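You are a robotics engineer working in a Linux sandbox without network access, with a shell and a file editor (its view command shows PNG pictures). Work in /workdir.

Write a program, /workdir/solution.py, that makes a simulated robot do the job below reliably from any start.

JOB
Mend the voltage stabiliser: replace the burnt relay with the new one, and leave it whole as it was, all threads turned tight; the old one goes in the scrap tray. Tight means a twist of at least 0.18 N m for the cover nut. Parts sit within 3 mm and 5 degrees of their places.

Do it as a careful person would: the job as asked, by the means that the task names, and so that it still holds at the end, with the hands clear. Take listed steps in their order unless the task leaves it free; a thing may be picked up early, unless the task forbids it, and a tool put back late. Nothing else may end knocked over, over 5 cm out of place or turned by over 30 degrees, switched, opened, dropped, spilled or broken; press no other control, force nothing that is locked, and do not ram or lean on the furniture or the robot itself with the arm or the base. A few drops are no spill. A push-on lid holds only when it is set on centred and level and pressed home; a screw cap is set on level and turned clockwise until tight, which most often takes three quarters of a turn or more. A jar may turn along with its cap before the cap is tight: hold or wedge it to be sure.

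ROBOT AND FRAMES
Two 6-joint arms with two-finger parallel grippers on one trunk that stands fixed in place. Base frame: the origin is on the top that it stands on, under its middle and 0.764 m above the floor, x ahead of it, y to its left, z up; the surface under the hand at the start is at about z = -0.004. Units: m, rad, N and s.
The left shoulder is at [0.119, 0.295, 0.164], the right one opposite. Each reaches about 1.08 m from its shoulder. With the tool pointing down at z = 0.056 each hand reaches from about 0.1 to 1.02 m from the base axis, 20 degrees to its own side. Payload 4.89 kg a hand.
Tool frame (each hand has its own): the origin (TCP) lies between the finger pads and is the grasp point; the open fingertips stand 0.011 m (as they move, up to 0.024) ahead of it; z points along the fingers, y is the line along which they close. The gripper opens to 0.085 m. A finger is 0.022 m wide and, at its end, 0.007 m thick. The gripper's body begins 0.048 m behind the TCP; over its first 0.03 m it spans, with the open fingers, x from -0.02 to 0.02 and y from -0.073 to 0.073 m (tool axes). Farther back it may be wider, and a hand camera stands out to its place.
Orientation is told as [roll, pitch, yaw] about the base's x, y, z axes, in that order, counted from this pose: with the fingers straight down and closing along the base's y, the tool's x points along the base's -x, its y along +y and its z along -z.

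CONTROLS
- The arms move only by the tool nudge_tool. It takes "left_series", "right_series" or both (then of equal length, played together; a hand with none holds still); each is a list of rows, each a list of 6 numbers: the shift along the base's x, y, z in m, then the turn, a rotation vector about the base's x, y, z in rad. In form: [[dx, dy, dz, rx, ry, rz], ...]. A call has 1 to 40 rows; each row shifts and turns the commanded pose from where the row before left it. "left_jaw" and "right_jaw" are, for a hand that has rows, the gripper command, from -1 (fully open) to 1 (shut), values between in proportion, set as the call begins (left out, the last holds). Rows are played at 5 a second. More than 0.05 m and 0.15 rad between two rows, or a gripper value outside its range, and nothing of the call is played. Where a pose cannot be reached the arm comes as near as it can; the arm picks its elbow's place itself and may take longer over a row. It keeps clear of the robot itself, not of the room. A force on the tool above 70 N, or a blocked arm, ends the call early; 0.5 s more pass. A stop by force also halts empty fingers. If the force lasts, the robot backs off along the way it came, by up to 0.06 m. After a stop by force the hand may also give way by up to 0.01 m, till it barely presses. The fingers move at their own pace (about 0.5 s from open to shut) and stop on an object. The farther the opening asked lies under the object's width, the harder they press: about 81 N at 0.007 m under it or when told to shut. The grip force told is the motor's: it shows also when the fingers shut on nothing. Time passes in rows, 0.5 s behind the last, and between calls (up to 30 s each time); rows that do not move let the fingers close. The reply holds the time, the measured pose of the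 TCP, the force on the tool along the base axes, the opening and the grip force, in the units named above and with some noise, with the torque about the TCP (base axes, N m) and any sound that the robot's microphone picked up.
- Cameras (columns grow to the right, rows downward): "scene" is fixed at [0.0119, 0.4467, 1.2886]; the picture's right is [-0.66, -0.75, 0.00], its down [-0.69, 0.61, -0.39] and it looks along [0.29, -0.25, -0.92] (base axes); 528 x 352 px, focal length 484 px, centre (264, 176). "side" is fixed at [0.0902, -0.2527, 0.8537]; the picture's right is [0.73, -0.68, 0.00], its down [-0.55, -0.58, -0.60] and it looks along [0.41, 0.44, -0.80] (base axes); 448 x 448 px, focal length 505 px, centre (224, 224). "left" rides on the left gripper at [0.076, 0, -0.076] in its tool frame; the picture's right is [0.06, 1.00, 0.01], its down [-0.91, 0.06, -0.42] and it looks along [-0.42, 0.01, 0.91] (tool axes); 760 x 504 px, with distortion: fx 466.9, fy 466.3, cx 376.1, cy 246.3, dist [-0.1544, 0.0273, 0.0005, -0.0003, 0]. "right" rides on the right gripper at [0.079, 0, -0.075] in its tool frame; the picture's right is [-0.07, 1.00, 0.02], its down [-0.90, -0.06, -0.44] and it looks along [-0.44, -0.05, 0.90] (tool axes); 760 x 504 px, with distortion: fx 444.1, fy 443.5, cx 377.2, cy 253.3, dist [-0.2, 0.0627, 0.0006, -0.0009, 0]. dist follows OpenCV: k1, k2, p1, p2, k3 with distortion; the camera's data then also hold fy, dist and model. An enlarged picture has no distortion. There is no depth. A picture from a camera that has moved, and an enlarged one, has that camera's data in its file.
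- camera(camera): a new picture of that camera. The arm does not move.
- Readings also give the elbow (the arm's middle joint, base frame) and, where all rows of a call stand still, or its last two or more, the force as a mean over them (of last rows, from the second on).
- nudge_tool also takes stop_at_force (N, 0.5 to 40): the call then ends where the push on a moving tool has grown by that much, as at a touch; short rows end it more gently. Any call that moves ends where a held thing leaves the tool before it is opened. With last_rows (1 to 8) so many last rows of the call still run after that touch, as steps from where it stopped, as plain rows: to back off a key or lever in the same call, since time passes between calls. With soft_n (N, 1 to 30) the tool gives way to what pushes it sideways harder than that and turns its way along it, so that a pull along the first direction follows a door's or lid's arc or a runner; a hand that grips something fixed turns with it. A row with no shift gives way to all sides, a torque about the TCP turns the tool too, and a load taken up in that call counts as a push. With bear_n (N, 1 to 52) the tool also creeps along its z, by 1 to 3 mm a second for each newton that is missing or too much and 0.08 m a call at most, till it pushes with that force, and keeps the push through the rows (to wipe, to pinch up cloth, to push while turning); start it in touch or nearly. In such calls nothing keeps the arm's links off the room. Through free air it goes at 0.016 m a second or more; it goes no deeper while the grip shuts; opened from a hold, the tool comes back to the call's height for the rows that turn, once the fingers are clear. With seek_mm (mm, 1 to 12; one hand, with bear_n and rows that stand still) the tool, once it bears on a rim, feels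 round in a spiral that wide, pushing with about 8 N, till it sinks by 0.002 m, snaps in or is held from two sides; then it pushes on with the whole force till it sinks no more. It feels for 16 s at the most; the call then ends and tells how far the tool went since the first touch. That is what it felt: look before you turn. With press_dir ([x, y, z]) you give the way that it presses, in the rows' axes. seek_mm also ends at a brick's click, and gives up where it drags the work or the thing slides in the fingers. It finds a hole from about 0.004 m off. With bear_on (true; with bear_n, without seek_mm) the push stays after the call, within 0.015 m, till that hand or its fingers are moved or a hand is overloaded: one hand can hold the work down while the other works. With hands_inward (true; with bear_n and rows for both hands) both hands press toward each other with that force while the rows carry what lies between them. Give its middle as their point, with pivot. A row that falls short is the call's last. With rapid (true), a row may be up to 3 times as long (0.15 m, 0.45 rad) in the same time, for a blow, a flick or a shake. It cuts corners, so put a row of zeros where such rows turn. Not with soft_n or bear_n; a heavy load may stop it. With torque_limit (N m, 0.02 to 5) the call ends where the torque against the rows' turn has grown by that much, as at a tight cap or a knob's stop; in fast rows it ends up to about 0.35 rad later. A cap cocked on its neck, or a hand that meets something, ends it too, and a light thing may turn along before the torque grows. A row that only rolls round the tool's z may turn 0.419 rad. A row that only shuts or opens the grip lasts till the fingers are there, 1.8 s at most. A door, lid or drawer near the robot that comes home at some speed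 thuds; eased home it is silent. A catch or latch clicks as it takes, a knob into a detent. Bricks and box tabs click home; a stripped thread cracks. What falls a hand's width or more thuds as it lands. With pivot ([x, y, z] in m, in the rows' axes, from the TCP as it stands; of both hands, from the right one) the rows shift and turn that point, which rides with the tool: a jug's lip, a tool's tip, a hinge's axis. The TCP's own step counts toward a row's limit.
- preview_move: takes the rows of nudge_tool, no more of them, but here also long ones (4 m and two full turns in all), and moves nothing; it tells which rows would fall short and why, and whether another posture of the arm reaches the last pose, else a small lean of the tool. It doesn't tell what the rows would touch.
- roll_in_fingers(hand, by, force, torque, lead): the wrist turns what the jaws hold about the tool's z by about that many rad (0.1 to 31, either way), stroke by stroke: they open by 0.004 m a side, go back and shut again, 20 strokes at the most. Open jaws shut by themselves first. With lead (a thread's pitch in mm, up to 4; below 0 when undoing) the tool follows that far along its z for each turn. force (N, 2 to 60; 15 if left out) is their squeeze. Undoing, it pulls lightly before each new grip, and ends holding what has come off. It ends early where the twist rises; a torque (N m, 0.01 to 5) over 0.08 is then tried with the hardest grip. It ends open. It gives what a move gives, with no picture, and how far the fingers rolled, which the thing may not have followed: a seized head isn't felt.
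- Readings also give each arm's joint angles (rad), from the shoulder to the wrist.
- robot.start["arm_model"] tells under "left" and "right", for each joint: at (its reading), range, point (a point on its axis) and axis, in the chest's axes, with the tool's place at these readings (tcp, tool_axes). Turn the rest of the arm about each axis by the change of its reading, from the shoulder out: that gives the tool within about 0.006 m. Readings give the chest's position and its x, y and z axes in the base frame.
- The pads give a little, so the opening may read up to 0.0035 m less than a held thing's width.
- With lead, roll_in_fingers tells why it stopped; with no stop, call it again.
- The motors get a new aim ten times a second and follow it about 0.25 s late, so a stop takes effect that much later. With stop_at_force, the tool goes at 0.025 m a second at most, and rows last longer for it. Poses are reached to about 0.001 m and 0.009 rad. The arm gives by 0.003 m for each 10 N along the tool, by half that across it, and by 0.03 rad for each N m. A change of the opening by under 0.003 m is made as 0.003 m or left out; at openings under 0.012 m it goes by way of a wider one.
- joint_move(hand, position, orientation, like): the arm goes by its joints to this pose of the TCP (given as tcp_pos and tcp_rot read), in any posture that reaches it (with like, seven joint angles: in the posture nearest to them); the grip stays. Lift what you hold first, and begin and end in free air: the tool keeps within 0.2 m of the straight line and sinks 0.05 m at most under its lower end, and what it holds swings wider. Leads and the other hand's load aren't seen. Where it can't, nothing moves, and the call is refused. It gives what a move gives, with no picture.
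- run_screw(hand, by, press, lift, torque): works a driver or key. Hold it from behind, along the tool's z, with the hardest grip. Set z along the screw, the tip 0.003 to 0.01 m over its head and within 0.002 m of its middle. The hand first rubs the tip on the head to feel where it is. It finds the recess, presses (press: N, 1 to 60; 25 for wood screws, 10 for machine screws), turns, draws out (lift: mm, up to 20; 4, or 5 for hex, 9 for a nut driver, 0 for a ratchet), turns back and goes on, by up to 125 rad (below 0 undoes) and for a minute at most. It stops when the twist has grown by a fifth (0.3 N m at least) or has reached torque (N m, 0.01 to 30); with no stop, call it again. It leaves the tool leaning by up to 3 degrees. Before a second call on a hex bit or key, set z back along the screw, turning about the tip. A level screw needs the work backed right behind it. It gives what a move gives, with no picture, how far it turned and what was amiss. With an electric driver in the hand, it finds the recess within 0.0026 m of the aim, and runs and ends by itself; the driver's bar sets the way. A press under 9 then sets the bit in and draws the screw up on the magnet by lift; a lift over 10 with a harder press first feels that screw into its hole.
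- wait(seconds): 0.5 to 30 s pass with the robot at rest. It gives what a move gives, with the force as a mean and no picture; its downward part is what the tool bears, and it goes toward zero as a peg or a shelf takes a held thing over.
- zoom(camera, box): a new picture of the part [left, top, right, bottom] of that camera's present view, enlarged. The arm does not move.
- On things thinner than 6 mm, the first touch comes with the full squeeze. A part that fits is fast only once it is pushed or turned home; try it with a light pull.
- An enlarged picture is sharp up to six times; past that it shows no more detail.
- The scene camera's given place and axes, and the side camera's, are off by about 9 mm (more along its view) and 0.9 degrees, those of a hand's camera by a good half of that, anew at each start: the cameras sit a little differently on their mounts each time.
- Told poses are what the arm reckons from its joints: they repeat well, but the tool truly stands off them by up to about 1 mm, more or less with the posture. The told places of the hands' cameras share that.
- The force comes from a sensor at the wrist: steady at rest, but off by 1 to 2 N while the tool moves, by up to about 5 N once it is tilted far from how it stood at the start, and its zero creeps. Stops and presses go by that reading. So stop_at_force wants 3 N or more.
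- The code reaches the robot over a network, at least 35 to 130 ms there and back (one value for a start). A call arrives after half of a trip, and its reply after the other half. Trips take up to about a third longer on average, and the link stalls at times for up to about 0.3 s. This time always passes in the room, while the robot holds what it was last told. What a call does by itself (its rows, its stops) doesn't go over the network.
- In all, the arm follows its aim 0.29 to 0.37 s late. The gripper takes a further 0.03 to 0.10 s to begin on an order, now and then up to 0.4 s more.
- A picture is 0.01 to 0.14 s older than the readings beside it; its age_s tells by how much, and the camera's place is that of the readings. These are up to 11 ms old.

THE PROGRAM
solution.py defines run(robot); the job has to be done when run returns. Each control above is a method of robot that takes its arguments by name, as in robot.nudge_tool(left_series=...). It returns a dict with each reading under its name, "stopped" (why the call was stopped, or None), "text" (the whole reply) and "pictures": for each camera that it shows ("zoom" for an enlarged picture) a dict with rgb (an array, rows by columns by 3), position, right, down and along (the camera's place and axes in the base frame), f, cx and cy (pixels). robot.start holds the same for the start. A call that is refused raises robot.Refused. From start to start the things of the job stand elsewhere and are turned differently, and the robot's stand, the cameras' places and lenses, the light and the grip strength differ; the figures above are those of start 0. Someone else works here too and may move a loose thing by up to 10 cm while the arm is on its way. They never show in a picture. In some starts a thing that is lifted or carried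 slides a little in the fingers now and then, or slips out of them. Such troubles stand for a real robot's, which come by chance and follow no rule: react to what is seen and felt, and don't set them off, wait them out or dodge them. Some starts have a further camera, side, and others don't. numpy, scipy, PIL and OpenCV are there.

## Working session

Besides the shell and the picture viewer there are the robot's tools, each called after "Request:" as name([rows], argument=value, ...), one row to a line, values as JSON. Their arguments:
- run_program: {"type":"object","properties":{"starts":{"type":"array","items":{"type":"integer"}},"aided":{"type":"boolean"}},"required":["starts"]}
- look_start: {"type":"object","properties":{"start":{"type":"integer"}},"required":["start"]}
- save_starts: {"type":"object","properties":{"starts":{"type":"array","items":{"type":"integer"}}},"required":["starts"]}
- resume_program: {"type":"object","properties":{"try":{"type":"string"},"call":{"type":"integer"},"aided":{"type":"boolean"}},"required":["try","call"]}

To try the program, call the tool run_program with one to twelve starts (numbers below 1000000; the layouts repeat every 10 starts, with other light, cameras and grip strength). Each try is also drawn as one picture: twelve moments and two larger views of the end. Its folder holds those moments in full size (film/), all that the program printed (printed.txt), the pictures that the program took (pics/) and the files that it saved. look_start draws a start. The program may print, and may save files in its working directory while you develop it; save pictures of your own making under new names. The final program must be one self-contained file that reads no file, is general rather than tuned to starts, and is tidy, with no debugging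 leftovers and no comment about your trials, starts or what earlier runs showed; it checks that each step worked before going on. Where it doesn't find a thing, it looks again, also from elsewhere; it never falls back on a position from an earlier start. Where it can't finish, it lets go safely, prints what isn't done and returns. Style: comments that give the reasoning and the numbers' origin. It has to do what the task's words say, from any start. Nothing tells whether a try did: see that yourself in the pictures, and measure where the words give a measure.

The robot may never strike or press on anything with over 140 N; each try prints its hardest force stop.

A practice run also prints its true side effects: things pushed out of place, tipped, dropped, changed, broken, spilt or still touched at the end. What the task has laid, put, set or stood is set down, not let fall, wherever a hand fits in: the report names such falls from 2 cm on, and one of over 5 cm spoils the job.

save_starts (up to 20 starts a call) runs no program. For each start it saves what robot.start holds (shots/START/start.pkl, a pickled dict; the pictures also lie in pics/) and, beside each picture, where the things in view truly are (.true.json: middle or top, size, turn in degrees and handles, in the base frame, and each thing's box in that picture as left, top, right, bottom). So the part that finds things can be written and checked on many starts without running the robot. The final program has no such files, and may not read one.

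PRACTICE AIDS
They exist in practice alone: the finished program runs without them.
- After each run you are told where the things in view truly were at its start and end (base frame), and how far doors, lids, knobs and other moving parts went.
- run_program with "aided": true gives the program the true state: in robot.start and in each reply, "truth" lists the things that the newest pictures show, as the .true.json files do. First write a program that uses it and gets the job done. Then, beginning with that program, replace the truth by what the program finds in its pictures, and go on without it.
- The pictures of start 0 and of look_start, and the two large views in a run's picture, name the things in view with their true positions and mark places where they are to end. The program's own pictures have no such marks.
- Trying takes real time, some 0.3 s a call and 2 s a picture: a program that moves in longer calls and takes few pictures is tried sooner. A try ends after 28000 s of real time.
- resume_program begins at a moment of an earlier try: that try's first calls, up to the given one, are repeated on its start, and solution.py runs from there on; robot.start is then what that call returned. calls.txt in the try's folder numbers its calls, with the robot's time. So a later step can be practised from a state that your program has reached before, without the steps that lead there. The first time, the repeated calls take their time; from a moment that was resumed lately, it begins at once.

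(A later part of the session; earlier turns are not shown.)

View /workdir/tmp/scene0.png

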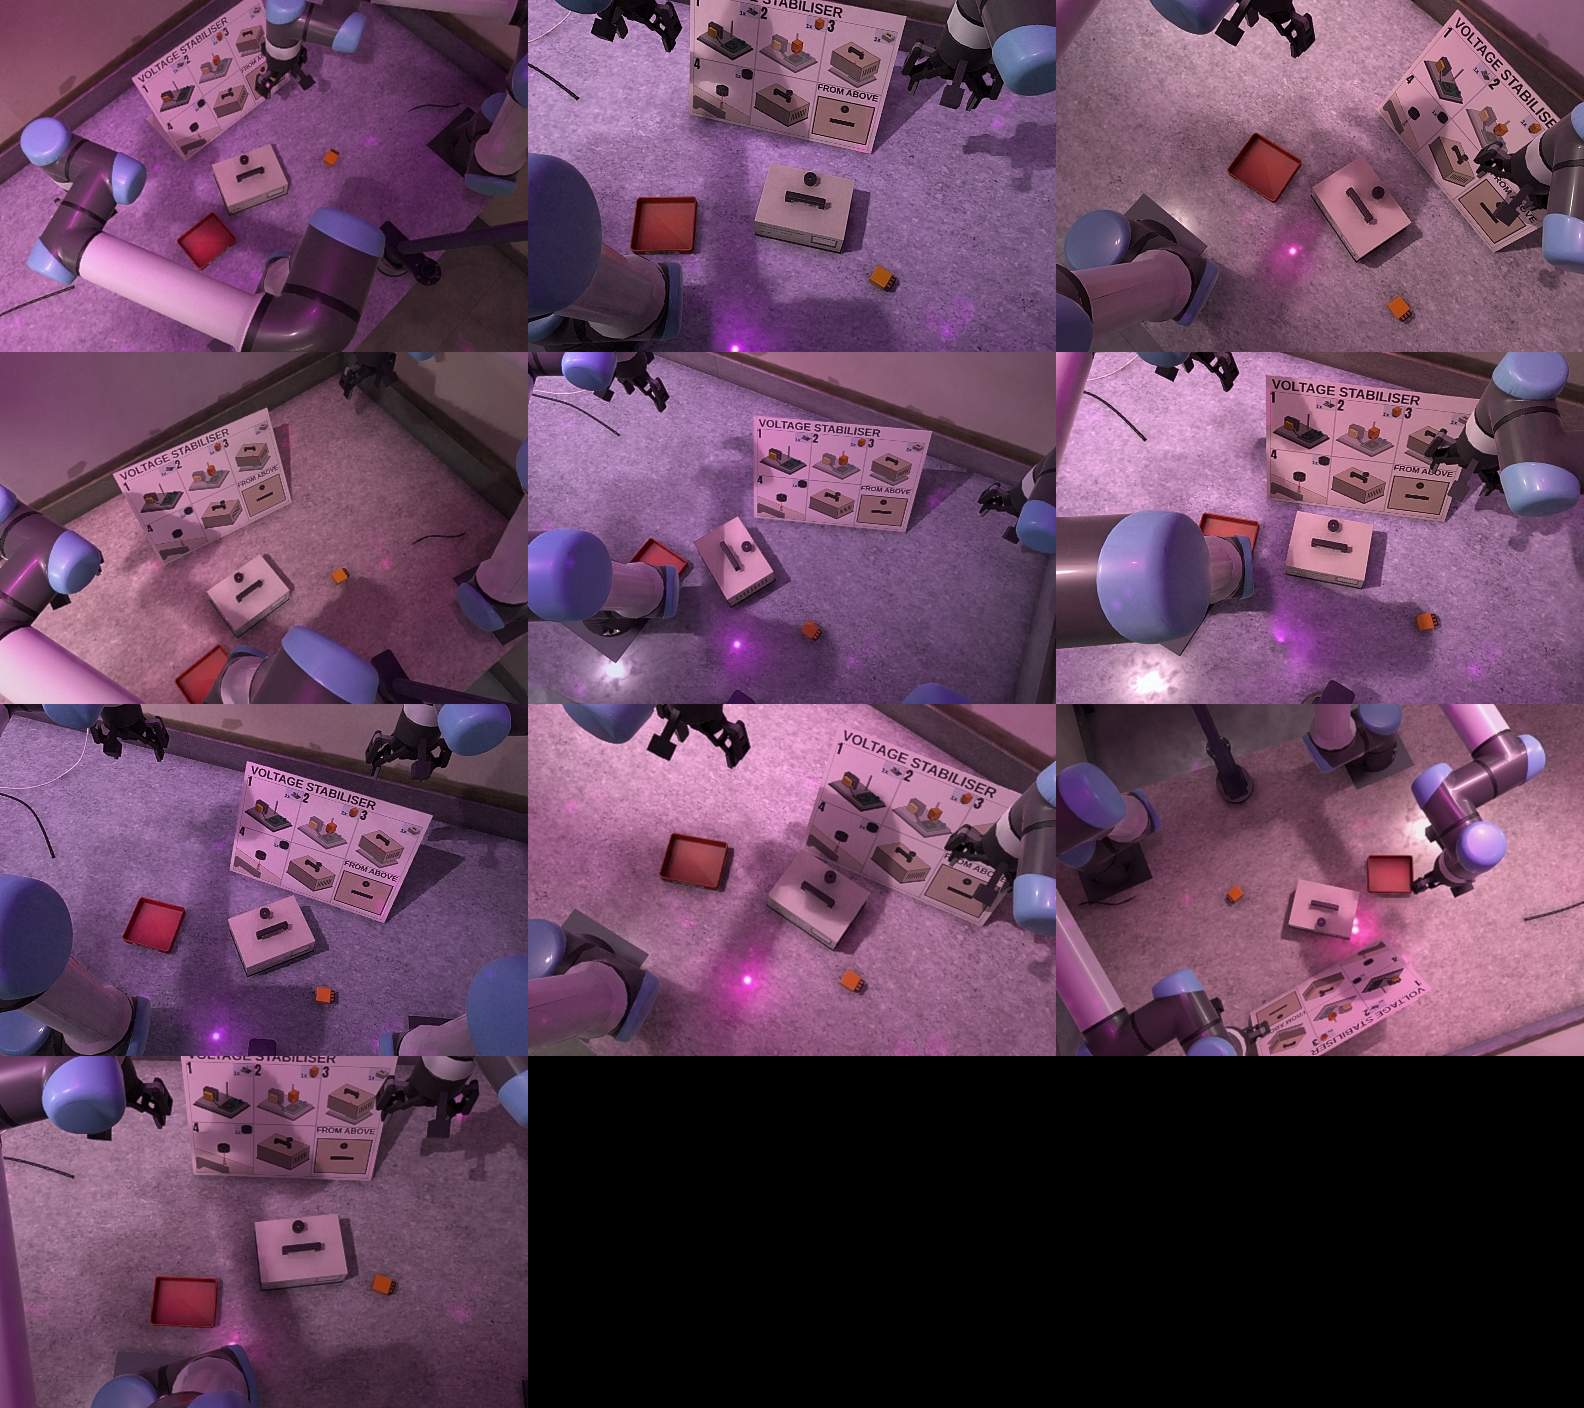

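```bash
cd /workdir && mkdir -p dev && cat > dev/base.py <<'E'
import numpy as np, cv2, pickle
from scipy.spatial.transform import Rotation as Rot
R0 = np.diag([-1.0, 1.0, -1.0])
def rotm(rpy): return Rot.from_euler('xyz', rpy).as_matrix() @ R0
def rpy_of(R): return Rot.from_matrix(R @ R0.T).as_euler('xyz')
def Rz(a): return Rot.from_rotvec([0,0,a]).as_matrix()
def Ry(a): return Rot.from_rotvec([0,a,0]).as_matrix()
def Rx(a): return Rot.from_rotvec([a,0,0]).as_matrix()
def down(yaw=0, pitch=0): return Rz(yaw) @ Ry(pitch) @ R0
def jaw(w): return float(np.clip(1 - 2*w/0.085, -1, 1))
class Bot:
    def __init__(s, robot):
        s.r = robot; s.last = robot.start; s.truth = {}; s.n=0
        s.take(robot.start)
    def take(s, rep):
        if 'left_tcp_pos' in rep or 'right_tcp_pos' in rep:
            s.last = {**s.last, **rep}
        t = rep.get('truth')
        if t:
            for x in (t['things'] if isinstance(t, dict) else t): s.truth[x['name']] = x
        return rep
    def pose(s, h): return np.array(s.last[h+'_tcp_pos']), rotm(s.last[h+'_tcp_rot'])
    def show(s, h, tag=''):
        l = s.last
        print(tag, 't', l['clock'], 'p', l[h+'_tcp_pos'], 'r', l[h+'_tcp_rot'], 'F', l[h+'_force'], 'T', l[h+'_wrist_torque'], 'w', l[h+'_gripper_width'], 'gf', l[h+'_finger_force'], 'stop', l.get('stopped'))
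    def rows(s, h, p, R, step=0.04, turn=0.13):
        p0, Rc = s.pose(h)
        if p is None: p = p0
        if R is None: R = Rc
        d = np.array(p) - p0; rv = Rot.from_matrix(R @ Rc.T).as_rotvec()
        n = max(1, int(np.ceil(max(np.linalg.norm(d)/step, np.linalg.norm(rv)/turn))))
        return [list(map(float, np.r_[d, rv]/n))]*n
    def nudge(s, h, rows, w=None, **kw):
        a = {h+'_series': rows}
        if w is not None: a[h+'_jaw'] = jaw(w)
        return s.take(s.r.nudge_tool(**a, **kw))
    def go(s, h, p=None, R=None, w=None, step=0.04, turn=0.13, **kw):
        rows = s.rows(h, p, R, step, turn)
        for i in range(0, len(rows), 40):
            rep = s.nudge(h, rows[i:i+40], w, **kw)
            if rep['stopped']: break
        return rep
    def grip(s, h, w, n=2): return s.nudge(h, [[0]*6]*n, w)
    def cam(s, c):
        rep = s.take(s.r.camera(camera=c)); return rep['pictures'][c]
    def zoom(s, c, box):
        rep = s.take(s.r.zoom(camera=c, box=[int(b) for b in box])); return rep['pictures']['zoom']
def project(pic, P):
    P = np.atleast_2d(P) - pic['position']
    z = P @ pic['along']; x = P @ pic['right']/z; y = P @ pic['down']/z
    if 'dist' in pic:
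        k1,k2,p1,p2,k3 = pic['dist']; r2 = x*x+y*y; g = 1+k1*r2+k2*r2**2+k3*r2**3
        x, y = x*g+2*p1*x*y+p2*(r2+2*x*x), y*g+p1*(r2+2*y*y)+2*p2*x*y
    return np.c_[pic['f']*x+pic['cx'], pic.get('fy', pic['f'])*y+pic['cy']]
E
cat dev/base.py > solution.py; cat >> solution.py <<'E'
def run(robot):
    b = Bot(robot)
    print(robot.start.get('truth'))
    T = b.truth
    h='right'
    lf = np.array(T['stabiliser leaflet']['centre']); box=np.array(T['stabiliser cover']['centre']); rel=np.array(T['new relay']['centre'])
    sc = robot.start['pictures']['scene']
    rep=b.go(h, [0.45, lf[1], 0.30], down(0,-0.6)); print(rep['text'], rep.keys(), rep['pictures'].keys())
    pic=b.cam(h)
    for bx in ([0,0,380,252],[380,0,760,252],[0,252,380,504],[380,252,760,504]):
        z=b.zoom(h,bx); print({k:(v if k!='rgb' else v.shape) for k,v in z.items()})
    rep=b.go(h, [box[0], box[1], 0.2], down(0,0.0)); b.show(h)
    pic=b.cam(h)
    u=project(pic,T['cover nut']['centre'])[0]
    b.zoom(h,[u[0]-60,u[1]-60,u[0]+60,u[1]+60])
    rep=b.go(h, [rel[0], rel[1], 0.2], down(0,0.0)); b.show(h)
    rep=b.go(h, [rel[0], rel[1], 0.08], down(0,0.0)); b.show(h)
    for yaw in (0,1.5,-1.5):
        b.go(h,[rel[0], rel[1], 0.10],down(yaw,0)); b.show(h)
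        pic=b.cam(h)
        u=project(pic,rel)[0]
        z=b.zoom(h,[u[0]-90,u[1]-90,u[0]+90,u[1]+90]); print({k:(v if k!='rgb' else v.shape) for k,v in z.items()})
    print(b.last['text'])
E
```

```text
(no output)
```

Request:
run_program(starts=[0], aided=true)

```text
start 0: the program ran to its end; ended at 19 s after 20 calls; force stops 0; side effects: none; picture: runs/002_start0/film.png
truly, at the start (base frame, m): stabiliser chassis middle [0.413, 0.147, 0.042], turned -110.0 degrees; stabiliser cover middle [0.412, 0.147, 0.052], turned -110.0 degrees; new relay middle [0.314, -0.081, 0.009], turned -75.0 degrees; cover nut middle [0.451, 0.133, 0.084], turned -110.0 degrees; scrap top [0.364, 0.345, 0.0], turned -91.0 degrees; stabiliser leaflet middle [0.688, 0.032, 0.128], turned -90.0 degrees; scrap tray middle [0.364, 0.345, 0.01], turned -91.0 degrees; white lamp wire middle [0.777, 0.795, 0.206]
truly, at the end (base frame, m): stabiliser chassis middle [0.413, 0.147, 0.042], turned -110.0 degrees; stabiliser cover middle [0.412, 0.147, 0.052], turned -110.0 degrees; new relay middle [0.314, -0.081, 0.009], turned -75.0 degrees; cover nut middle [0.451, 0.133, 0.084], turned -110.0 degrees; scrap top [0.364, 0.345, 0.0], turned -91.0 degrees; scrap tray middle [0.364, 0.345, 0.01], turned -91.0 degrees; stabiliser leaflet middle [0.688, 0.032, 0.128], turned -90.0 degrees; old tape strip middle [0.228, -0.44, -0.001]; white lamp wire middle [0.777, 0.795, 0.206]
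, 0.025 ]), 'down': array([ 0.4895, -0.0569,  0.8702]), 'along': array([ 0.869 , -0.05  , -0.4921]), 'f': 744.0, 'cx': -4.8, 'cy': 3.8, 'age_s': 0.022, 'rgb': (505, 760, 3)}
 t 4.2 p [0.4117, 0.1479, 0.2004] r [-0.004, 0.001, -0.002] F [0.1, -0.5, 0.1] T [0.08, 0.0, 0.02] w 0.0853 gf 0.0 stop None
 t 6.7 p [0.314, -0.0816, 0.1985] r [0.002, 0.002, -0.002] F [-0.2, 0.5, 0.1] T [-0.1, -0.02, 0.01] w 0.0853 gf 0.1 stop None
 t 8.1 p [0.3138, -0.0811, 0.0811] r [-0.002, 0.002, 0.007] F [-0.3, -0.3, 0.0] T [0.06, -0.04, 0.02] w 0.0853 gf 0.1 stop None
 t 9.1 p [0.3137, -0.0808, 0.0993] r [0.007, -0.005, -0.002] F [-0.1, -0.1, -0.7] T [0.01, 0.0, -0.03] w 0.0853 gf 0.0 stop None
{'position': array([ 0.2347, -0.0807,  0.174 ]), 'right': array([ 0.0747,  0.9971, -0.0144]), 'down': array([ 0.8935, -0.0604,  0.445 ]), 'along': array([ 0.4428, -0.0461, -0.8954]), 'f': 1216.6, 'cx': 326.3, 'cy': 270.3, 'age_s': 0.03, 'rgb': (505, 760, 3)}
 t 12.5 p [0.3141, -0.0803, 0.1005] r [-0.002, 0.0, 1.501] F [0.2, -0.2, -0.3] T [0.03, 0.01, -0.02] w 0.0853 gf 0.1 stop None
{'position': array([ 0.3078, -0.1585,  0.1757]), 'right': array([-0.9895,  0.1431, -0.024 ]), 'down': array([0.1181, 0.8904, 0.4396]), 'along': array([ 0.0843,  0.4321, -0.8979]), 'f': 1216.0, 'cx': 320.7, 'cy': 278.9, 'age_s': 0.038, 'rgb': (505, 760, 3)}
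 t 18.5 p [0.3141, -0.0803, 0.1004] r [-0.002, -0.002, -1.501] F [-0.1, -0.2, 0.2] T [0.04, -0.03, 0.01] w 0.0853 gf 0.2 stop None
{'position': array([ 0.3092, -0.0019,  0.1753]), 'right': array([ 0.9998, -0.0024, -0.0193]), 'down': array([ 0.0064, -0.8969,  0.4422]), 'along': array([-0.0183, -0.4423, -0.8967]), 'f': 1216.6, 'cx': 323.4, 'cy': 270.3, 'age_s': 0.033, 'rgb': (505, 760, 3)}
clock: 18.5
left_tcp_pos: [0.5015, 0.4799, 0.3176]
left_tcp_rot: [0.0, 0.0, 0.0]
left_force: [0.0, 0.2, -0.1]
left_wrist_torque: [-0.03, -0.01, -0.01]
left_gripper_width: 0.0853
left_finger_force: 0.0
left_joint angles: [-0.44, -0.155, 0.0, 1.789, 1.632, 1.571, -0.44]
left_elbow: [0.003, 0.386, 0.5838]
right_tcp_pos: [0.3141, -0.0803, 0.1004]
right_tcp_rot: [-0.002, -0.002, -1.501]
right_force: [-0.1, -0.2, 0.2]
right_wrist_torque: [0.04, -0.03, 0.01]
right_gripper_width: 0.0853
right_finger_force: 0.2
right_joint angles: [0.607, -0.005, 0.0, 2.255, 2.248, 1.573, 2.108]
right_elbow: [0.0541, -0.415, 0.5888]
right joints allow a turn about the tool's z of: [0.873, -5.061]
chest position: [-0.0, -0.0001, 0.1641]
chest axes: [[1.0, 0.0, 0.0], [0.0, 1.0, 0.0], [0.0, 0.0, 1.0]]
```

```bash
cd /workdir && ls runs runs/002_start0 runs/002_start0/pics; cat runs/002_start0/calls.txt | cut -c1-200; head -c 5000 runs/002_start0/printed.txt
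```

```text
runs:
002_start0

runs/002_start0:
calls.txt
film
film.png
pics
printed.txt
solution.py

runs/002_start0/pics:
000_left.json
000_left.png
000_right.json
000_right.png
000_scene.json
000_scene.png
000_side.json
000_side.png
002_right.json
002_right.png
003_zoom.json
003_zoom.png
004_zoom.json
004_zoom.png
005_zoom.json
005_zoom.png
006_zoom.json
006_zoom.png
008_right.json
008_right.png
009_zoom.json
009_zoom.png
014_right.json
014_right.png
015_zoom.json
015_zoom.png
018_right.json
018_right.png
019_zoom.json
019_zoom.png
022_right.json
022_right.png
023_zoom.json
023_zoom.png
1 1.8 s nudge_tool
2 1.9 s camera
3 2.0 s zoom
4 2.1 s zoom
5 2.3 s zoom
6 2.4 s zoom
7 4.2 s nudge_tool
8 4.3 s camera
9 4.5 s zoom
10 6.7 s nudge_tool
11 8.1 s nudge_tool
12 9.1 s nudge_tool
13 9.2 s camera
14 9.3 s zoom
15 12.5 s nudge_tool
16 12.8 s camera
17 12.9 s zoom
18 18.5 s nudge_tool
19 18.6 s camera
20 18.7 s zoom
[{'name': 'stabiliser chassis', 'centre': [0.413, 0.147, 0.042], 'size': [0.178, 0.133, 0.092], 'yaw': -110.0, 'tilt': 0, 'foot_top_z': [-0.004, 0.088]}, {'name': 'stabiliser cover', 'centre': [0.412, 0.147, 0.052], 'size': [0.172, 0.128, 0.099], 'yaw': -110.0, 'tilt': 0, 'foot_top_z': [0.002, 0.101]}, {'name': 'new relay', 'centre': [0.314, -0.081, 0.009], 'size': [0.027, 0.033, 0.044], 'yaw': -75.0, 'tilt': 90, 'foot_top_z': [-0.004, 0.023]}, {'name': 'cover nut', 'centre': [0.451, 0.133, 0.084], 'size': [0.025, 0.025, 0.016], 'yaw': -110.0, 'tilt': 0, 'foot_top_z': [0.076, 0.092]}, {'name': 'scrap', 'top': [0.364, 0.345, 0.0], 'size': [0.123, 0.1], 'yaw': -91.0}, {'name': 'stabiliser leaflet', 'centre': [0.688, 0.032, 0.128], 'size': [0.42, 0.193, 0.265], 'yaw': -90.0, 'tilt': 0, 'foot_top_z': [-0.004, 0.261]}, {'name': 'scrap tray', 'centre': [0.364, 0.345, 0.01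], 'size': [0.128, 0.106, 0.028], 'yaw': -91.0, 'tilt': 0, 'foot_top_z': [-0.004, 0.024]}, {'name': 'white lamp wire', 'centre': [0.777, 0.795, 0.206], 'corners': [[0.894, 0.689, 0.616], [0.581, 1.061, -0.002], [0.581, 1.061, -0.002], [0.894, 0.689, 0.607]], 'top_z': 0.616}]
clock: 1.8
left_tcp_pos: [0.5015, 0.4799, 0.3176]
left_tcp_rot: [0.0, 0.002, 0.0]
left_force: [-0.1, 0.0, 0.0]
left_wrist_torque: [0.0, -0.01, 0.0]
left_gripper_width: 0.0853
left_finger_force: 0.0
left_joint angles: [-0.44, -0.155, 0.0, 1.789, 1.632, 1.571, -0.44]
left_elbow: [0.003, 0.386, 0.5838]
right_tcp_pos: [0.4498, 0.0317, 0.3003]
right_tcp_rot: [0.0, -0.6, 0.0]
right_force: [0.7, 0.7, 0.1]
right_wrist_torque: [-0.05, 0.08, -0.05]
right_gripper_width: 0.0853
right_finger_force: 0.1
right_joint angles: [0.799, 0.094, 0.0, 1.815, 2.356, 1.988, 0.703]
right_elbow: [0.0829, -0.3859, 0.587]
right joints allow a turn about the tool's z of: [2.269, -3.665]
chest position: [-0.0, -0.0001, 0.1641]
chest axes: [[1.0, 0.0, 0.0], [0.0, 1.0, 0.0], [0.0, 0.0, 1.0]] dict_keys(['stopped', 'text', 'clock', 'left_tcp_pos', 'left_tcp_rot', 'left_force', 'left_wrist_torque', 'left_gripper_width', 'left_finger_force', 'left_joint angles', 'left_elbow', 'right_tcp_pos', 'right_tcp_rot', 'right_force', 'right_wrist_torque', 'right_gripper_width', 'right_finger_force', 'right_joint angles', 'right_elbow', "right joints allow a turn about the tool's z of", 'chest position', 'chest axes', 'truth', 'pictures']) dict_keys([])
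{'position': array([0.3424, 0.0323, 0.3177]), 'right': array([0.0717, 0.9971, 0.0249]), 'down': array([ 0.4891, -0.0569,  0.8704]), 'along': array([ 0.8693, -0.0503, -0.4917]), 'f': 746.3, 'cx': 752.8, 'cy': 506.5, 'age_s': 0.022, 'rgb': (505, 760, 3)}
{'position': array([0.3424, 0.0323, 0.3177]), 'right': array([0.0716, 0.9971, 0.0249]), 'down': array([ 0.4892, -0.0569,  0.8703]), 'along': array([ 0.8692, -0.0501, -0.4918]), 'f': 742.4, 'cx': -4.7, 'cy': 506.5, 'age_s': 0.028, 'rgb': (505, 760, 3)}
{'position': array([0.3424, 0.0323, 0.3177]), 'right': array([0.0715, 0.9971, 0.0249]), 'down': array([ 0.4894, -0.0568,  0.8703]), 'along': array([ 0.8691, -0.05  , -0.492 ]), 'f': 750.1, 'cx': 753.8, 'cy': 3.0, 'age_s': 0.025, 'rgb': (505, 760, 3)}
{'position': array([0.3424, 0.0323, 0.3177]), 'right': array([0.0715, 0.9971, 0.025 ]), 'down': array([ 0.4895, -0.0569,  0.8702]), 'along': array([ 0.869 , -0.05  , -0.4921]), 'f': 744.0, 'cx': -4.8, 'cy': 3.8, 'age_s': 0.022, 'rgb': (505, 760, 3)}
 t 4.2 p [0.4117, 0.1479, 0.2004] r [-0.004, 0.001, -0.002] F [0.1, -0.5, 0.1] T [0.08, 0.0, 0.02] w 0.0853 gf 0.0 stop None
 t 6.7 p [0.314, -0.0816, 0.1985] r [0.002, 0.002, -0.002] F [-0.2, 0.5, 0.1] T [-0.1, -0.02, 0.01] w 0.0853 gf 0.1 stop None
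 t 8.1 p [0.3138, -0.0811, 0.0811] r [-0.002, 0.002, 0.007] F [-0.3, -0.3, 0.0] T [0.06, -0.04, 0.02] w 0.0853 gf 0.1 stop None
 t 9.1 p [0.3137, -0.0808, 0.0993] r [0.007, -0.005, -0.002] F [-0.1, -0.1, -0.7] T [0.01, 0.0, -0.03] w 0.0853 gf 0.0 stop None
{'position': array([ 0.2347, -0.0807,  0.174 ]), 'right': array([ 0.0747,  0.9971, -0.0144]), 'down': array([ 0.8935, -0.0604,  0.445 ]), 'along': array([ 0.4428, -0.0461, -0.8954]), 'f': 1216.6, 'cx': 326.3, 'cy': 270.3, 'age_s': 0.03, 'rgb': (505, 760, 3)}
 t 12.5 p [0.3141, -0.0803, 0.1005] r [-0.002, 0.0, 1.501] F [0.2, -0.2, -0.3] T [0.03, 0.01, -0.02] w 0.0853 gf 0.1 stop None
{'position': array([ 0.3078, -0.1585,  0.1757]), 'right': array([-0.9895,  0.1431, -0.024 ]), 'down': array([0.1181, 0.8904, 0.4396]), 'along': array([ 0.0843,  0.4321, -0.8979]), 'f': 1216.0, 'cx': 320.7, 'cy': 278.9, 'age_s': 0.038, 'rgb': (505, 760, 3)}
 t 18.5 p [0.3141, -0.0803, 0.1004] r [-0.002, -0.002, -1.501] F [-0.1, -0.2, 0.2] T [0.04, -0.03, 0.01] w 0.0853 gf 0.2 stop None
{'position': array([ 0.3092, -0.0019,  0.1753]), 'right': array([ 0.9998, -0.0024, -0.0193]), 'down': array([ 0.0064, -0.8969,  0.4422]), 'along': array([-0.0183, -0.4423, -0.8967]), 'f': 1216.6, 'cx': 323.4, 'cy': 270.3, 'age_s': 0.033, 'rgb': (505, 760, 3)}
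clock: 18.5
left_tcp_pos: [0.5015, 0.4799, 0.3176]
left_tcp_rot: [0.0, 0
```

View /workdir/runs/002_start0/film.png

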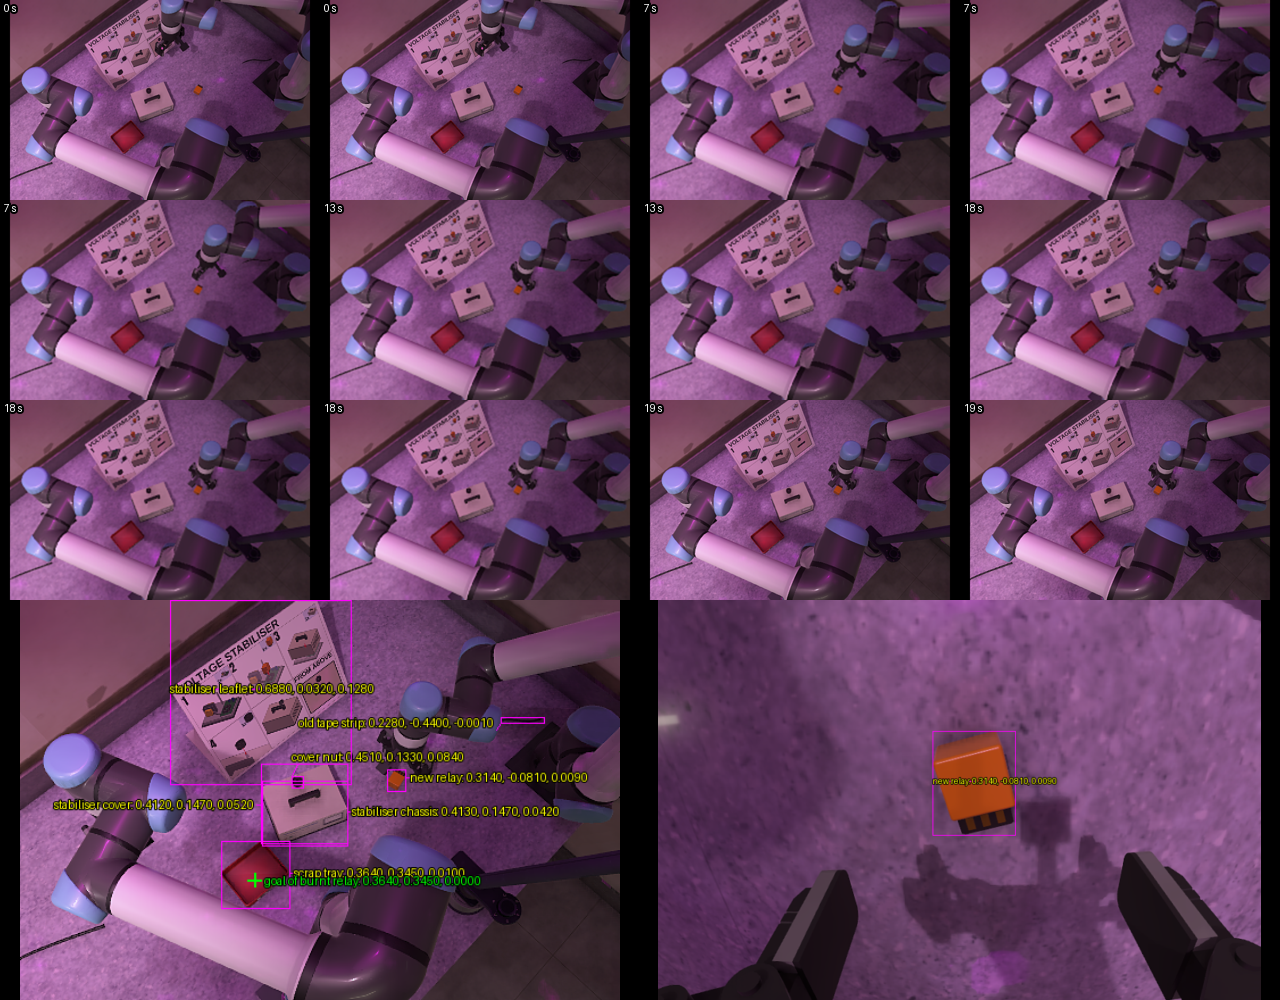

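```bash
cd /workdir && cat > dev/mont.py <<'E'
import sys
from PIL import Image, ImageDraw
def mont(files,out,cols=2,scale=1.0,rot=False,label=True):
    ims=[Image.open(f).convert('RGB') for f in files]
    if rot: ims=[i.rotate(180) for i in ims]
    ims=[i.resize((int(i.width*scale),int(i.height*scale)),Image.LANCZOS) for i in ims]
    w=max(i.width for i in ims);h=max(i.height for i in ims)
    W=Image.new('RGB',(w*cols,h*((len(ims)+cols-1)//cols)))
    for k,(i,f) in enumerate(zip(ims,files)):
        if label: ImageDraw.Draw(i).text((3,3),f.replace('runs/','').replace('/pics',''),fill=(255,255,0))
        W.paste(i,((k%cols)*w,(k//cols)*h))
    W.save(out)
if __name__=='__main__':
    a=sys.argv
    mont(a[5:],a[1],int(a[2]),float(a[3]),a[4]=='1')
E
P=runs/002_start0/pics; python3 dev/mont.py tmp/a.png 2 1 1 $P/006_zoom.png $P/005_zoom.png $P/004_zoom.png $P/003_zoom.png;  python3 dev/mont.py tmp/b.png 2 0.8 1 $P/009_zoom.png $P/015_zoom.png $P/019_zoom.png $P/023_zoom.png
```

```text
(no output)
```

View /workdir/tmp/a.png

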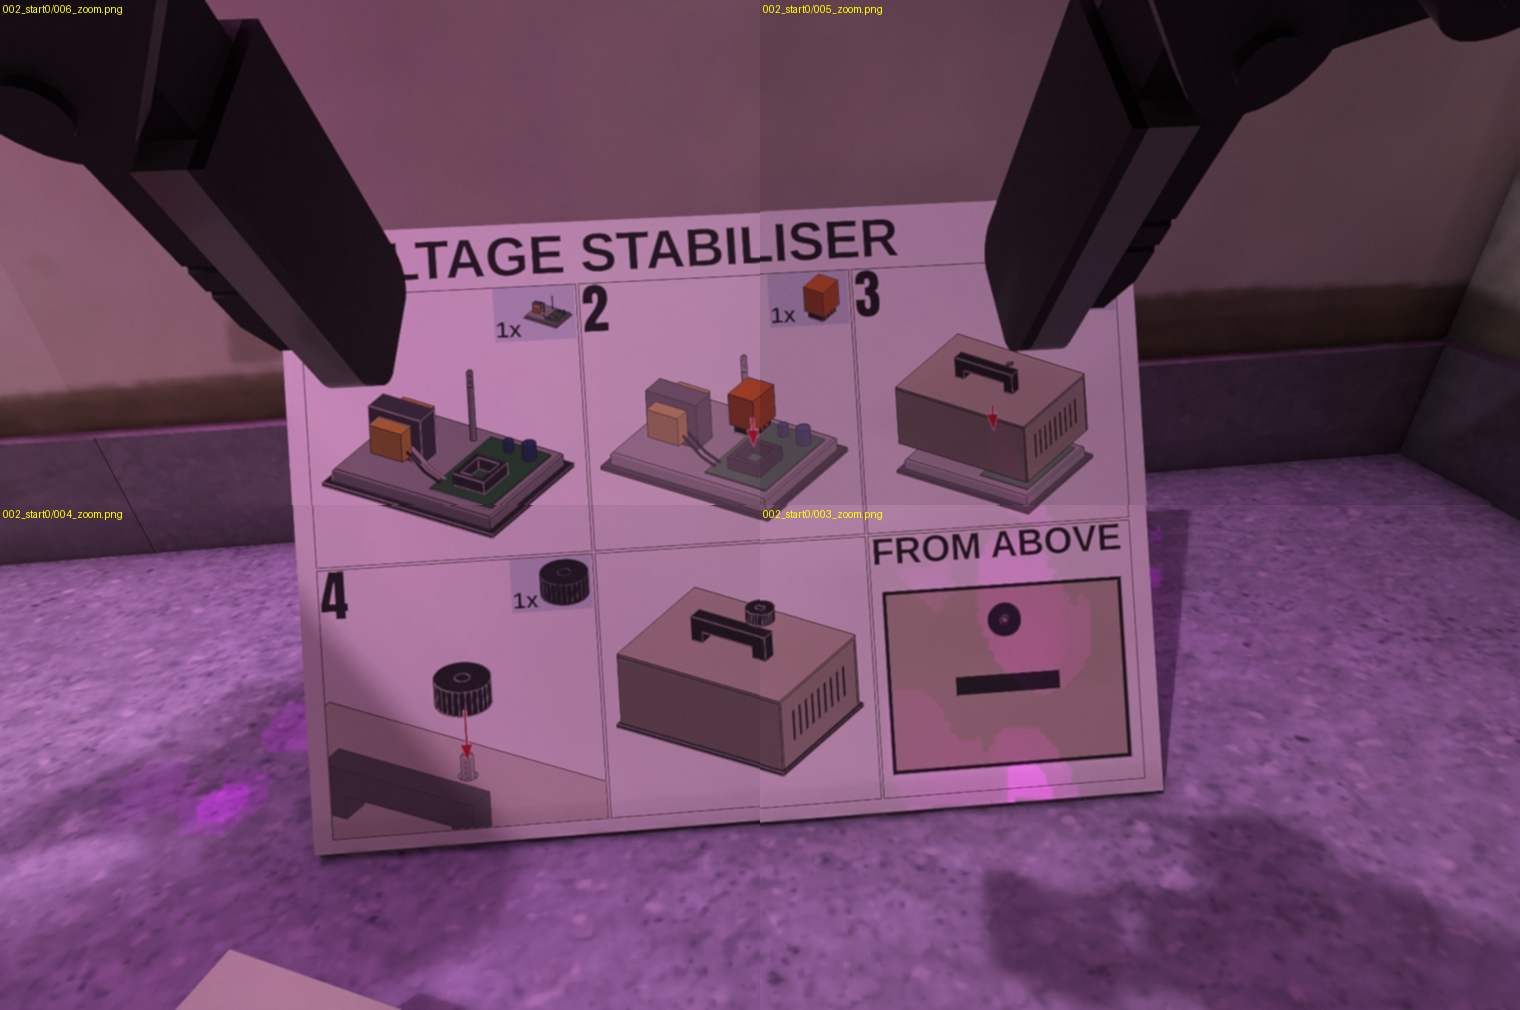

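View /workdir/tmp/b.png

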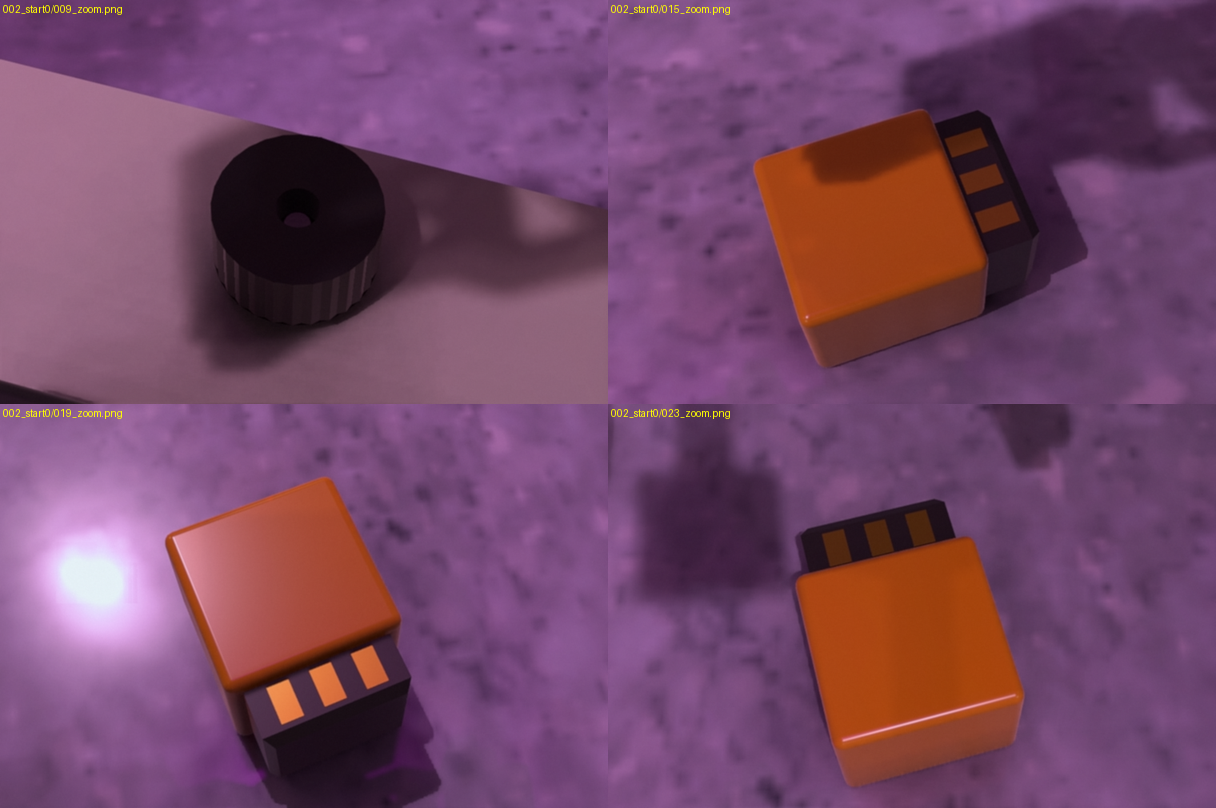

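```bash
cd /workdir && cat >> dev/base.py <<'E'
def extra(rep):
    keep=[l for l in rep['text'].split('\n') if not l.startswith(('left_','right_','chest','clock'))]
    print('   >>', ' | '.join(keep))
def zoom_at(b,h,P,half=63):
    pic=b.cam(h); u=project(pic,P)[0]
    return b.zoom(h,[max(0,u[0]-half*1.5),max(0,u[1]-half),min(760,u[0]+half*1.5),min(504,u[1]+half)])
E
cat dev/base.py > solution.py; cat >> solution.py <<'E'
def run(robot):
    b = Bot(robot)
    T = b.truth
    h='right'
    cov=T['stabiliser cover']; box=np.array(cov['centre']); nut=np.array(T['cover nut']['centre']); yaw=np.radians(cov['yaw']+90)
    ztab=T['stabiliser chassis']['foot_top_z'][0]; ztop=T['cover nut']['foot_top_z'][0]; zh=cov['foot_top_z'][1]
    spot=np.array([0.40,-0.03])
    b.go(h,[*spot,0.2],down(0))
    for w in (0.085,0.06,0.045,0.033,0.025,0.0):
        b.go(h,[*spot,ztab+0.032],down(0),w=w); b.grip(h,w)
        r=b.go(h,[*spot,ztab],step=0.001,stop_at_force=4); b.show(h,'touch %g'%w); extra(r)
        r=b.take(robot.wait(seconds=0.5)); b.show(h,'   after')
        b.go(h,[*spot,ztab+0.035])
    b.go(h,[*spot,0.16],w=0.04)
    b.go(h,[nut[0],nut[1],0.16],down(yaw))
    b.go(h,[nut[0],nut[1],ztop+0.024+0.003],down(yaw),step=0.02); b.show(h,'at nut')
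    b.cam(h)
    r=b.grip(h,0.022,3); b.show(h,'grip'); extra(r)
    b.cam(h)
    for i in range(3):
        r=b.take(robot.roll_in_fingers(hand=h,by=-31,force=30,lead=-1.0)); b.show(h,'roll'); extra(r)
        b.cam(h); print(T['cover nut'],T['stabiliser chassis'])
        if r['right_finger_force']>3: break
E
```

```text
(no output)
```

Request:
run_program(starts=[0], aided=true)

```text
start 0: the program ran to its end; ended at 256 s after 43 calls; force stops 0; side effects: st nut is still touched; picture: runs/003_start0/film.png
truly, at the start (base frame, m): stabiliser chassis middle [0.413, 0.147, 0.042], turned -110.0 degrees; stabiliser cover middle [0.412, 0.147, 0.052], turned -110.0 degrees; new relay middle [0.314, -0.081, 0.009], turned -75.0 degrees; cover nut middle [0.451, 0.133, 0.084], turned -110.0 degrees; scrap top [0.364, 0.345, 0.0], turned -91.0 degrees; stabiliser leaflet middle [0.688, 0.032, 0.128], turned -90.0 degrees; scrap tray middle [0.364, 0.345, 0.01], turned -91.0 degrees; white lamp wire middle [0.777, 0.795, 0.206]
truly, at the end (base frame, m): stabiliser chassis middle [0.413, 0.147, 0.042], turned -110.0 degrees; stabiliser cover middle [0.413, 0.147, 0.052], turned -110.0 degrees; new relay middle [0.314, -0.081, 0.009], turned -75.0 degrees; cover nut middle [0.451, 0.133, 0.096], turned 99.0 degrees; scrap top [0.364, 0.345, 0.0], turned -91.0 degrees; stabiliser leaflet middle [0.688, 0.032, 0.128], turned -90.0 degrees; scrap tray middle [0.364, 0.345, 0.01], turned -91.0 degrees; white lamp wire middle [0.777, 0.795, 0.206]
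 0.1 stop None
touch 0 t 50.5 p [0.4001, -0.03, 0.0197] r [0.0, 0.0, 0.0] F [-0.3, 0.1, 0.9] T [0.04, -0.06, 0.02] w 0.0 gf 58.9 stop stopped in row 11 (right hand): the force on the tool changed by as much as was asked; the commanded pose now lies on the row's line, as far along as the tool got
   >> right joints allow a turn about the tool's z of: [2.443, -3.665] | stopped in row 11 (right hand): the force on the tool changed by as much as was asked; the commanded pose now lies on the row's line, as far along as the tool got
   after t 51.7 p [0.4001, -0.0301, 0.0197] r [0.0, 0.0, 0.002] F [-0.5, -0.2, 0.6] T [0.05, -0.06, 0.01] w 0.0 gf 58.3 stop None
at nut t 57.5 p [0.4521, 0.1326, 0.1036] r [0.002, 0.002, -0.349] F [-0.2, -0.1, 0.4] T [0.02, -0.04, 0.0] w 0.04 gf 0.1 stop None
grip t 59.2 p [0.4516, 0.1322, 0.1039] r [0.005, -0.002, -0.349] F [0.4, 0.4, 0.4] T [-0.17, 0.04, 0.01] w 0.0252 gf 23.6 stop None
   >> right joints allow a turn about the tool's z of: [1.92, -4.014]
roll t 129.3 p [0.4504, 0.1328, 0.1065] r [0.016, -0.01, -2.967] F [-0.4, -0.5, -0.1] T [0.06, -0.08, 0.01] w 0.0374 gf 0.0 stop None
   >> fingers rolled: -16.232 | strokes: 6
{'name': 'cover nut', 'centre': [0.451, 0.132, 0.087], 'size': [0.025, 0.025, 0.016], 'yaw': 99.0, 'tilt': 0, 'foot_top_z': [0.078, 0.095]} {'name': 'stabiliser chassis', 'centre': [0.413, 0.147, 0.042], 'size': [0.178, 0.133, 0.092], 'yaw': -110.0, 'tilt': 0, 'foot_top_z': [-0.004, 0.088]}
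roll t 194.6 p [0.4502, 0.1326, 0.1077] r [-0.002, 0.003, -2.957] F [-0.7, -0.3, -0.3] T [0.02, -0.12, 0.01] w 0.0374 gf 0.1 stop None
   >> fingers rolled: -12.566 | strokes: 5
{'name': 'cover nut', 'centre': [0.451, 0.132, 0.089], 'size': [0.025, 0.025, 0.016], 'yaw': 100.0, 'tilt': 0, 'foot_top_z': [0.08, 0.097]} {'name': 'stabiliser chassis', 'centre': [0.413, 0.147, 0.042], 'size': [0.178, 0.133, 0.092], 'yaw': -110.0, 'tilt': 0, 'foot_top_z': [-0.004, 0.088]}
roll t 255.8 p [0.45, 0.1328, 0.1146] r [-0.003, -0.01, -2.962] F [-0.5, -0.1, -0.9] T [0.0, -0.08, -0.01] w 0.0252 gf 80.6 stop it has come off its thread and is still held
   >> fingers rolled: -12.566 | strokes: 5 | stopped: it has come off its thread and is still held
{'name': 'cover nut', 'centre': [0.451, 0.133, 0.096], 'size': [0.025, 0.025, 0.016], 'yaw': 99.0, 'tilt': 0, 'foot_top_z': [0.088, 0.104]} {'name': 'stabiliser chassis', 'centre': [0.413, 0.147, 0.042], 'size': [0.178, 0.133, 0.092], 'yaw': -110.0, 'tilt': 0, 'foot_top_z': [-0.004, 0.088]}
```

```bash
cd /workdir; grep -v '>>' runs/003_start0/printed.txt | cut -c1-150 | head -14; tail -8 runs/003_start0/calls.txt; ls runs/003_start0/pics; P=runs/003_start0/pics; python3 dev/mont.py tmp/a.png 2 0.8 0 $(ls $P/0[1-9]*_right.png | sed -n '2p;5p')
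```

```text
touch 0.085 t 10.0 p [0.4001, -0.03, 0.0065] r [0.0, 0.0, 0.0] F [0.1, 0.2, 0.8] T [-0.02, 0.0, 0.01] w 0.0853 gf 0.1 stop stopped in row 25 (right ha
   after t 11.1 p [0.4001, -0.03, 0.0065] r [0.0, 0.0, 0.0] F [0.2, 0.2, 0.4] T [-0.03, 0.03, 0.01] w 0.0853 gf 0.3 stop None
touch 0.06 t 19.0 p [0.4002, -0.0299, 0.0144] r [0.0, 0.0, 0.0] F [-0.1, -0.1, 0.8] T [0.03, -0.02, 0.01] w 0.0605 gf 0.1 stop stopped in row 17 (righ
   after t 20.1 p [0.4002, -0.0299, 0.0144] r [0.0, 0.0, 0.0] F [-0.1, 0.0, 0.8] T [0.0, -0.03, 0.02] w 0.0605 gf 0.8 stop None
touch 0.045 t 27.4 p [0.3999, -0.0303, 0.0173] r [0.0, 0.0, 0.0] F [0.2, -0.1, 0.6] T [0.02, 0.01, 0.03] w 0.0454 gf 0.0 stop stopped in row 14 (right
   after t 28.6 p [0.3999, -0.0303, 0.0173] r [0.0, 0.0, 0.002] F [0.0, -0.2, 0.6] T [0.02, 0.0, 0.03] w 0.0454 gf 0.2 stop None
touch 0.033 t 34.9 p [0.4006, -0.0297, 0.0191] r [0.0, 0.0, 0.0] F [-0.1, -0.3, 0.7] T [0.03, -0.06, 0.02] w 0.0331 gf 0.0 stop stopped in row 13 (rig
   after t 36.0 p [0.4006, -0.0297, 0.0191] r [0.0, 0.0, 0.002] F [-0.1, -0.4, 0.2] T [0.06, -0.05, 0.01] w 0.0331 gf 0.1 stop None
touch 0.025 t 42.8 p [0.4, -0.0301, 0.0195] r [0.0, 0.0, 0.002] F [-0.3, -0.2, 0.9] T [0.03, -0.07, 0.02] w 0.0252 gf 0.1 stop stopped in row 11 (righ
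   after t 43.9 p [0.4, -0.0301, 0.0195] r [0.0, 0.0, 0.002] F [-0.4, -0.4, 0.6] T [0.04, -0.03, 0.02] w 0.0252 gf 0.1 stop None
touch 0 t 50.5 p [0.4001, -0.03, 0.0197] r [0.0, 0.0, 0.0] F [-0.3, 0.1, 0.9] T [0.04, -0.06, 0.02] w 0.0 gf 58.9 stop stopped in row 11 (right hand):
   after t 51.7 p [0.4001, -0.0301, 0.0197] r [0.0, 0.0, 0.002] F [-0.5, -0.2, 0.6] T [0.05, -0.06, 0.01] w 0.0 gf 58.3 stop None
at nut t 57.5 p [0.4521, 0.1326, 0.1036] r [0.002, 0.002, -0.349] F [-0.2, -0.1, 0.4] T [0.02, -0.04, 0.0] w 0.04 gf 0.1 stop None
grip t 59.2 p [0.4516, 0.1322, 0.1039] r [0.005, -0.002, -0.349] F [0.4, 0.4, 0.4] T [-0.17, 0.04, 0.01] w 0.0252 gf 23.6 stop None
36 59.2 s nudge_tool
37 59.3 s camera
38 129.3 s roll_in_fingers
39 129.4 s camera
40 194.6 s roll_in_fingers
41 194.7 s camera
42 255.8 s roll_in_fingers
43 255.9 s camera
000_left.json
000_left.png
000_right.json
000_right.png
000_scene.json
000_scene.png
000_side.json
000_side.png
042_right.json
042_right.png
044_right.json
044_right.png
047_right.json
047_right.png
050_right.json
050_right.png
053_right.json
053_right.png
```

View /workdir/tmp/a.png

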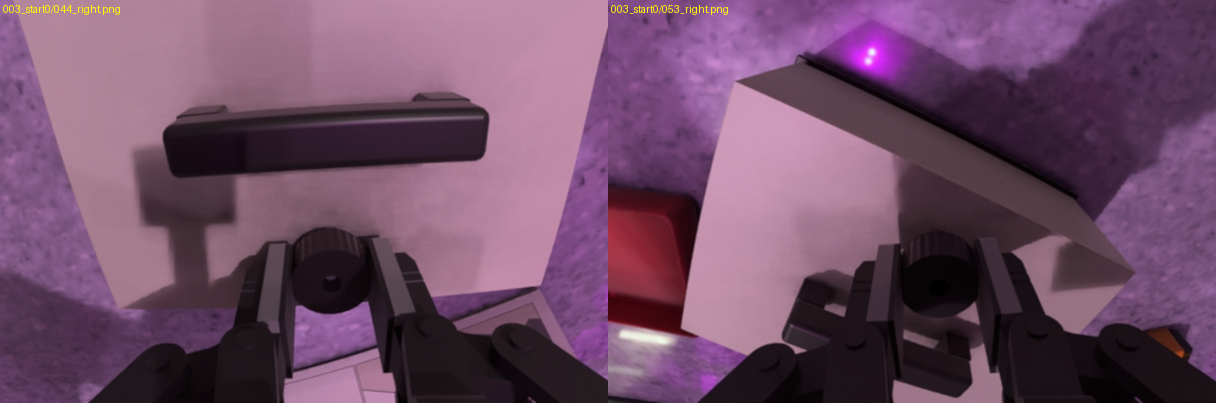

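```bash
cd /workdir && cat dev/base.py > solution.py; cat >> solution.py <<'E'
def run(robot):
    b = Bot(robot)
    T = b.truth
    h='right'
    b.cam('scene')
    cov=T['stabiliser cover']; box=np.array(cov['centre']); nut=np.array(T['cover nut']['centre']); yaw=np.radians(cov['yaw']+90)
    ztab=T['stabiliser chassis']['foot_top_z'][0]; ztop=0.076; zh=cov['foot_top_z'][1]
    p,R=b.pose(h)
    b.go(h,p+[0,0,0.05]); b.show(h,'lift')
    b.go(h,None,down(yaw))
    zoom_at(b,h,[nut[0],nut[1],0.082])
    spot=np.array([0.46,-0.03])
    b.go(h,[*spot,0.16],down(0))
    b.go(h,[*spot,ztab+0.04],down(0))
    r=b.go(h,[*spot,ztab+0.02],step=0.001,stop_at_force=4); b.show(h,'touch')
    b.grip(h,0.045)
    b.go(h,[*spot,0.17],w=0.045); b.cam(h); print(T['cover nut'])
    Rh=down(yaw+np.pi/2)
    b.go(h,[box[0],box[1],0.17],Rh,w=0.04); b.cam(h)
    r=b.take(robot.wait(seconds=1)); b.show(h,'empty'); extra(r)
    b.go(h,[box[0],box[1],ztop+0.024+0.005],Rh,step=0.02); b.show(h)
    b.grip(h,0.0,4); b.show(h,'grip'); b.cam(h)
    for i in range(4):
        r=b.nudge(h,[[0,0,0.002,0,0,0]]*2+[[0]*6]*3); b.show(h,'up'); extra(r)
    b.cam(h)
    r=b.nudge(h,[[0,0,0.01,0,0,0]]*9+[[0]*6]*3); b.show(h,'up'); extra(r)
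    b.cam('scene'); print(T)
    p,R=b.pose(h)
    b.go(h,[0.46,-0.18,p[2]],Rh); b.show(h)
    b.go(h,[0.46,-0.18,0.112],Rh); b.show(h)
    r=b.go(h,[0.46,-0.18,0.09],step=0.001,stop_at_force=5); b.show(h,'touch'); extra(r)
    b.grip(h,0.045)
    b.go(h,[0.46,-0.18,0.2],Rh); b.cam(h); print(T['stabiliser cover'])
    old=np.array(T['burnt relay']['centre'])
    for dy in (np.pi/2,0,-np.pi/2):
        b.go(h,[box[0],box[1],0.17],down(yaw+dy),w=0.085); b.show(h)
        zoom_at(b,h,old,80)
    print(T)
E
```

```text
(no output)
```

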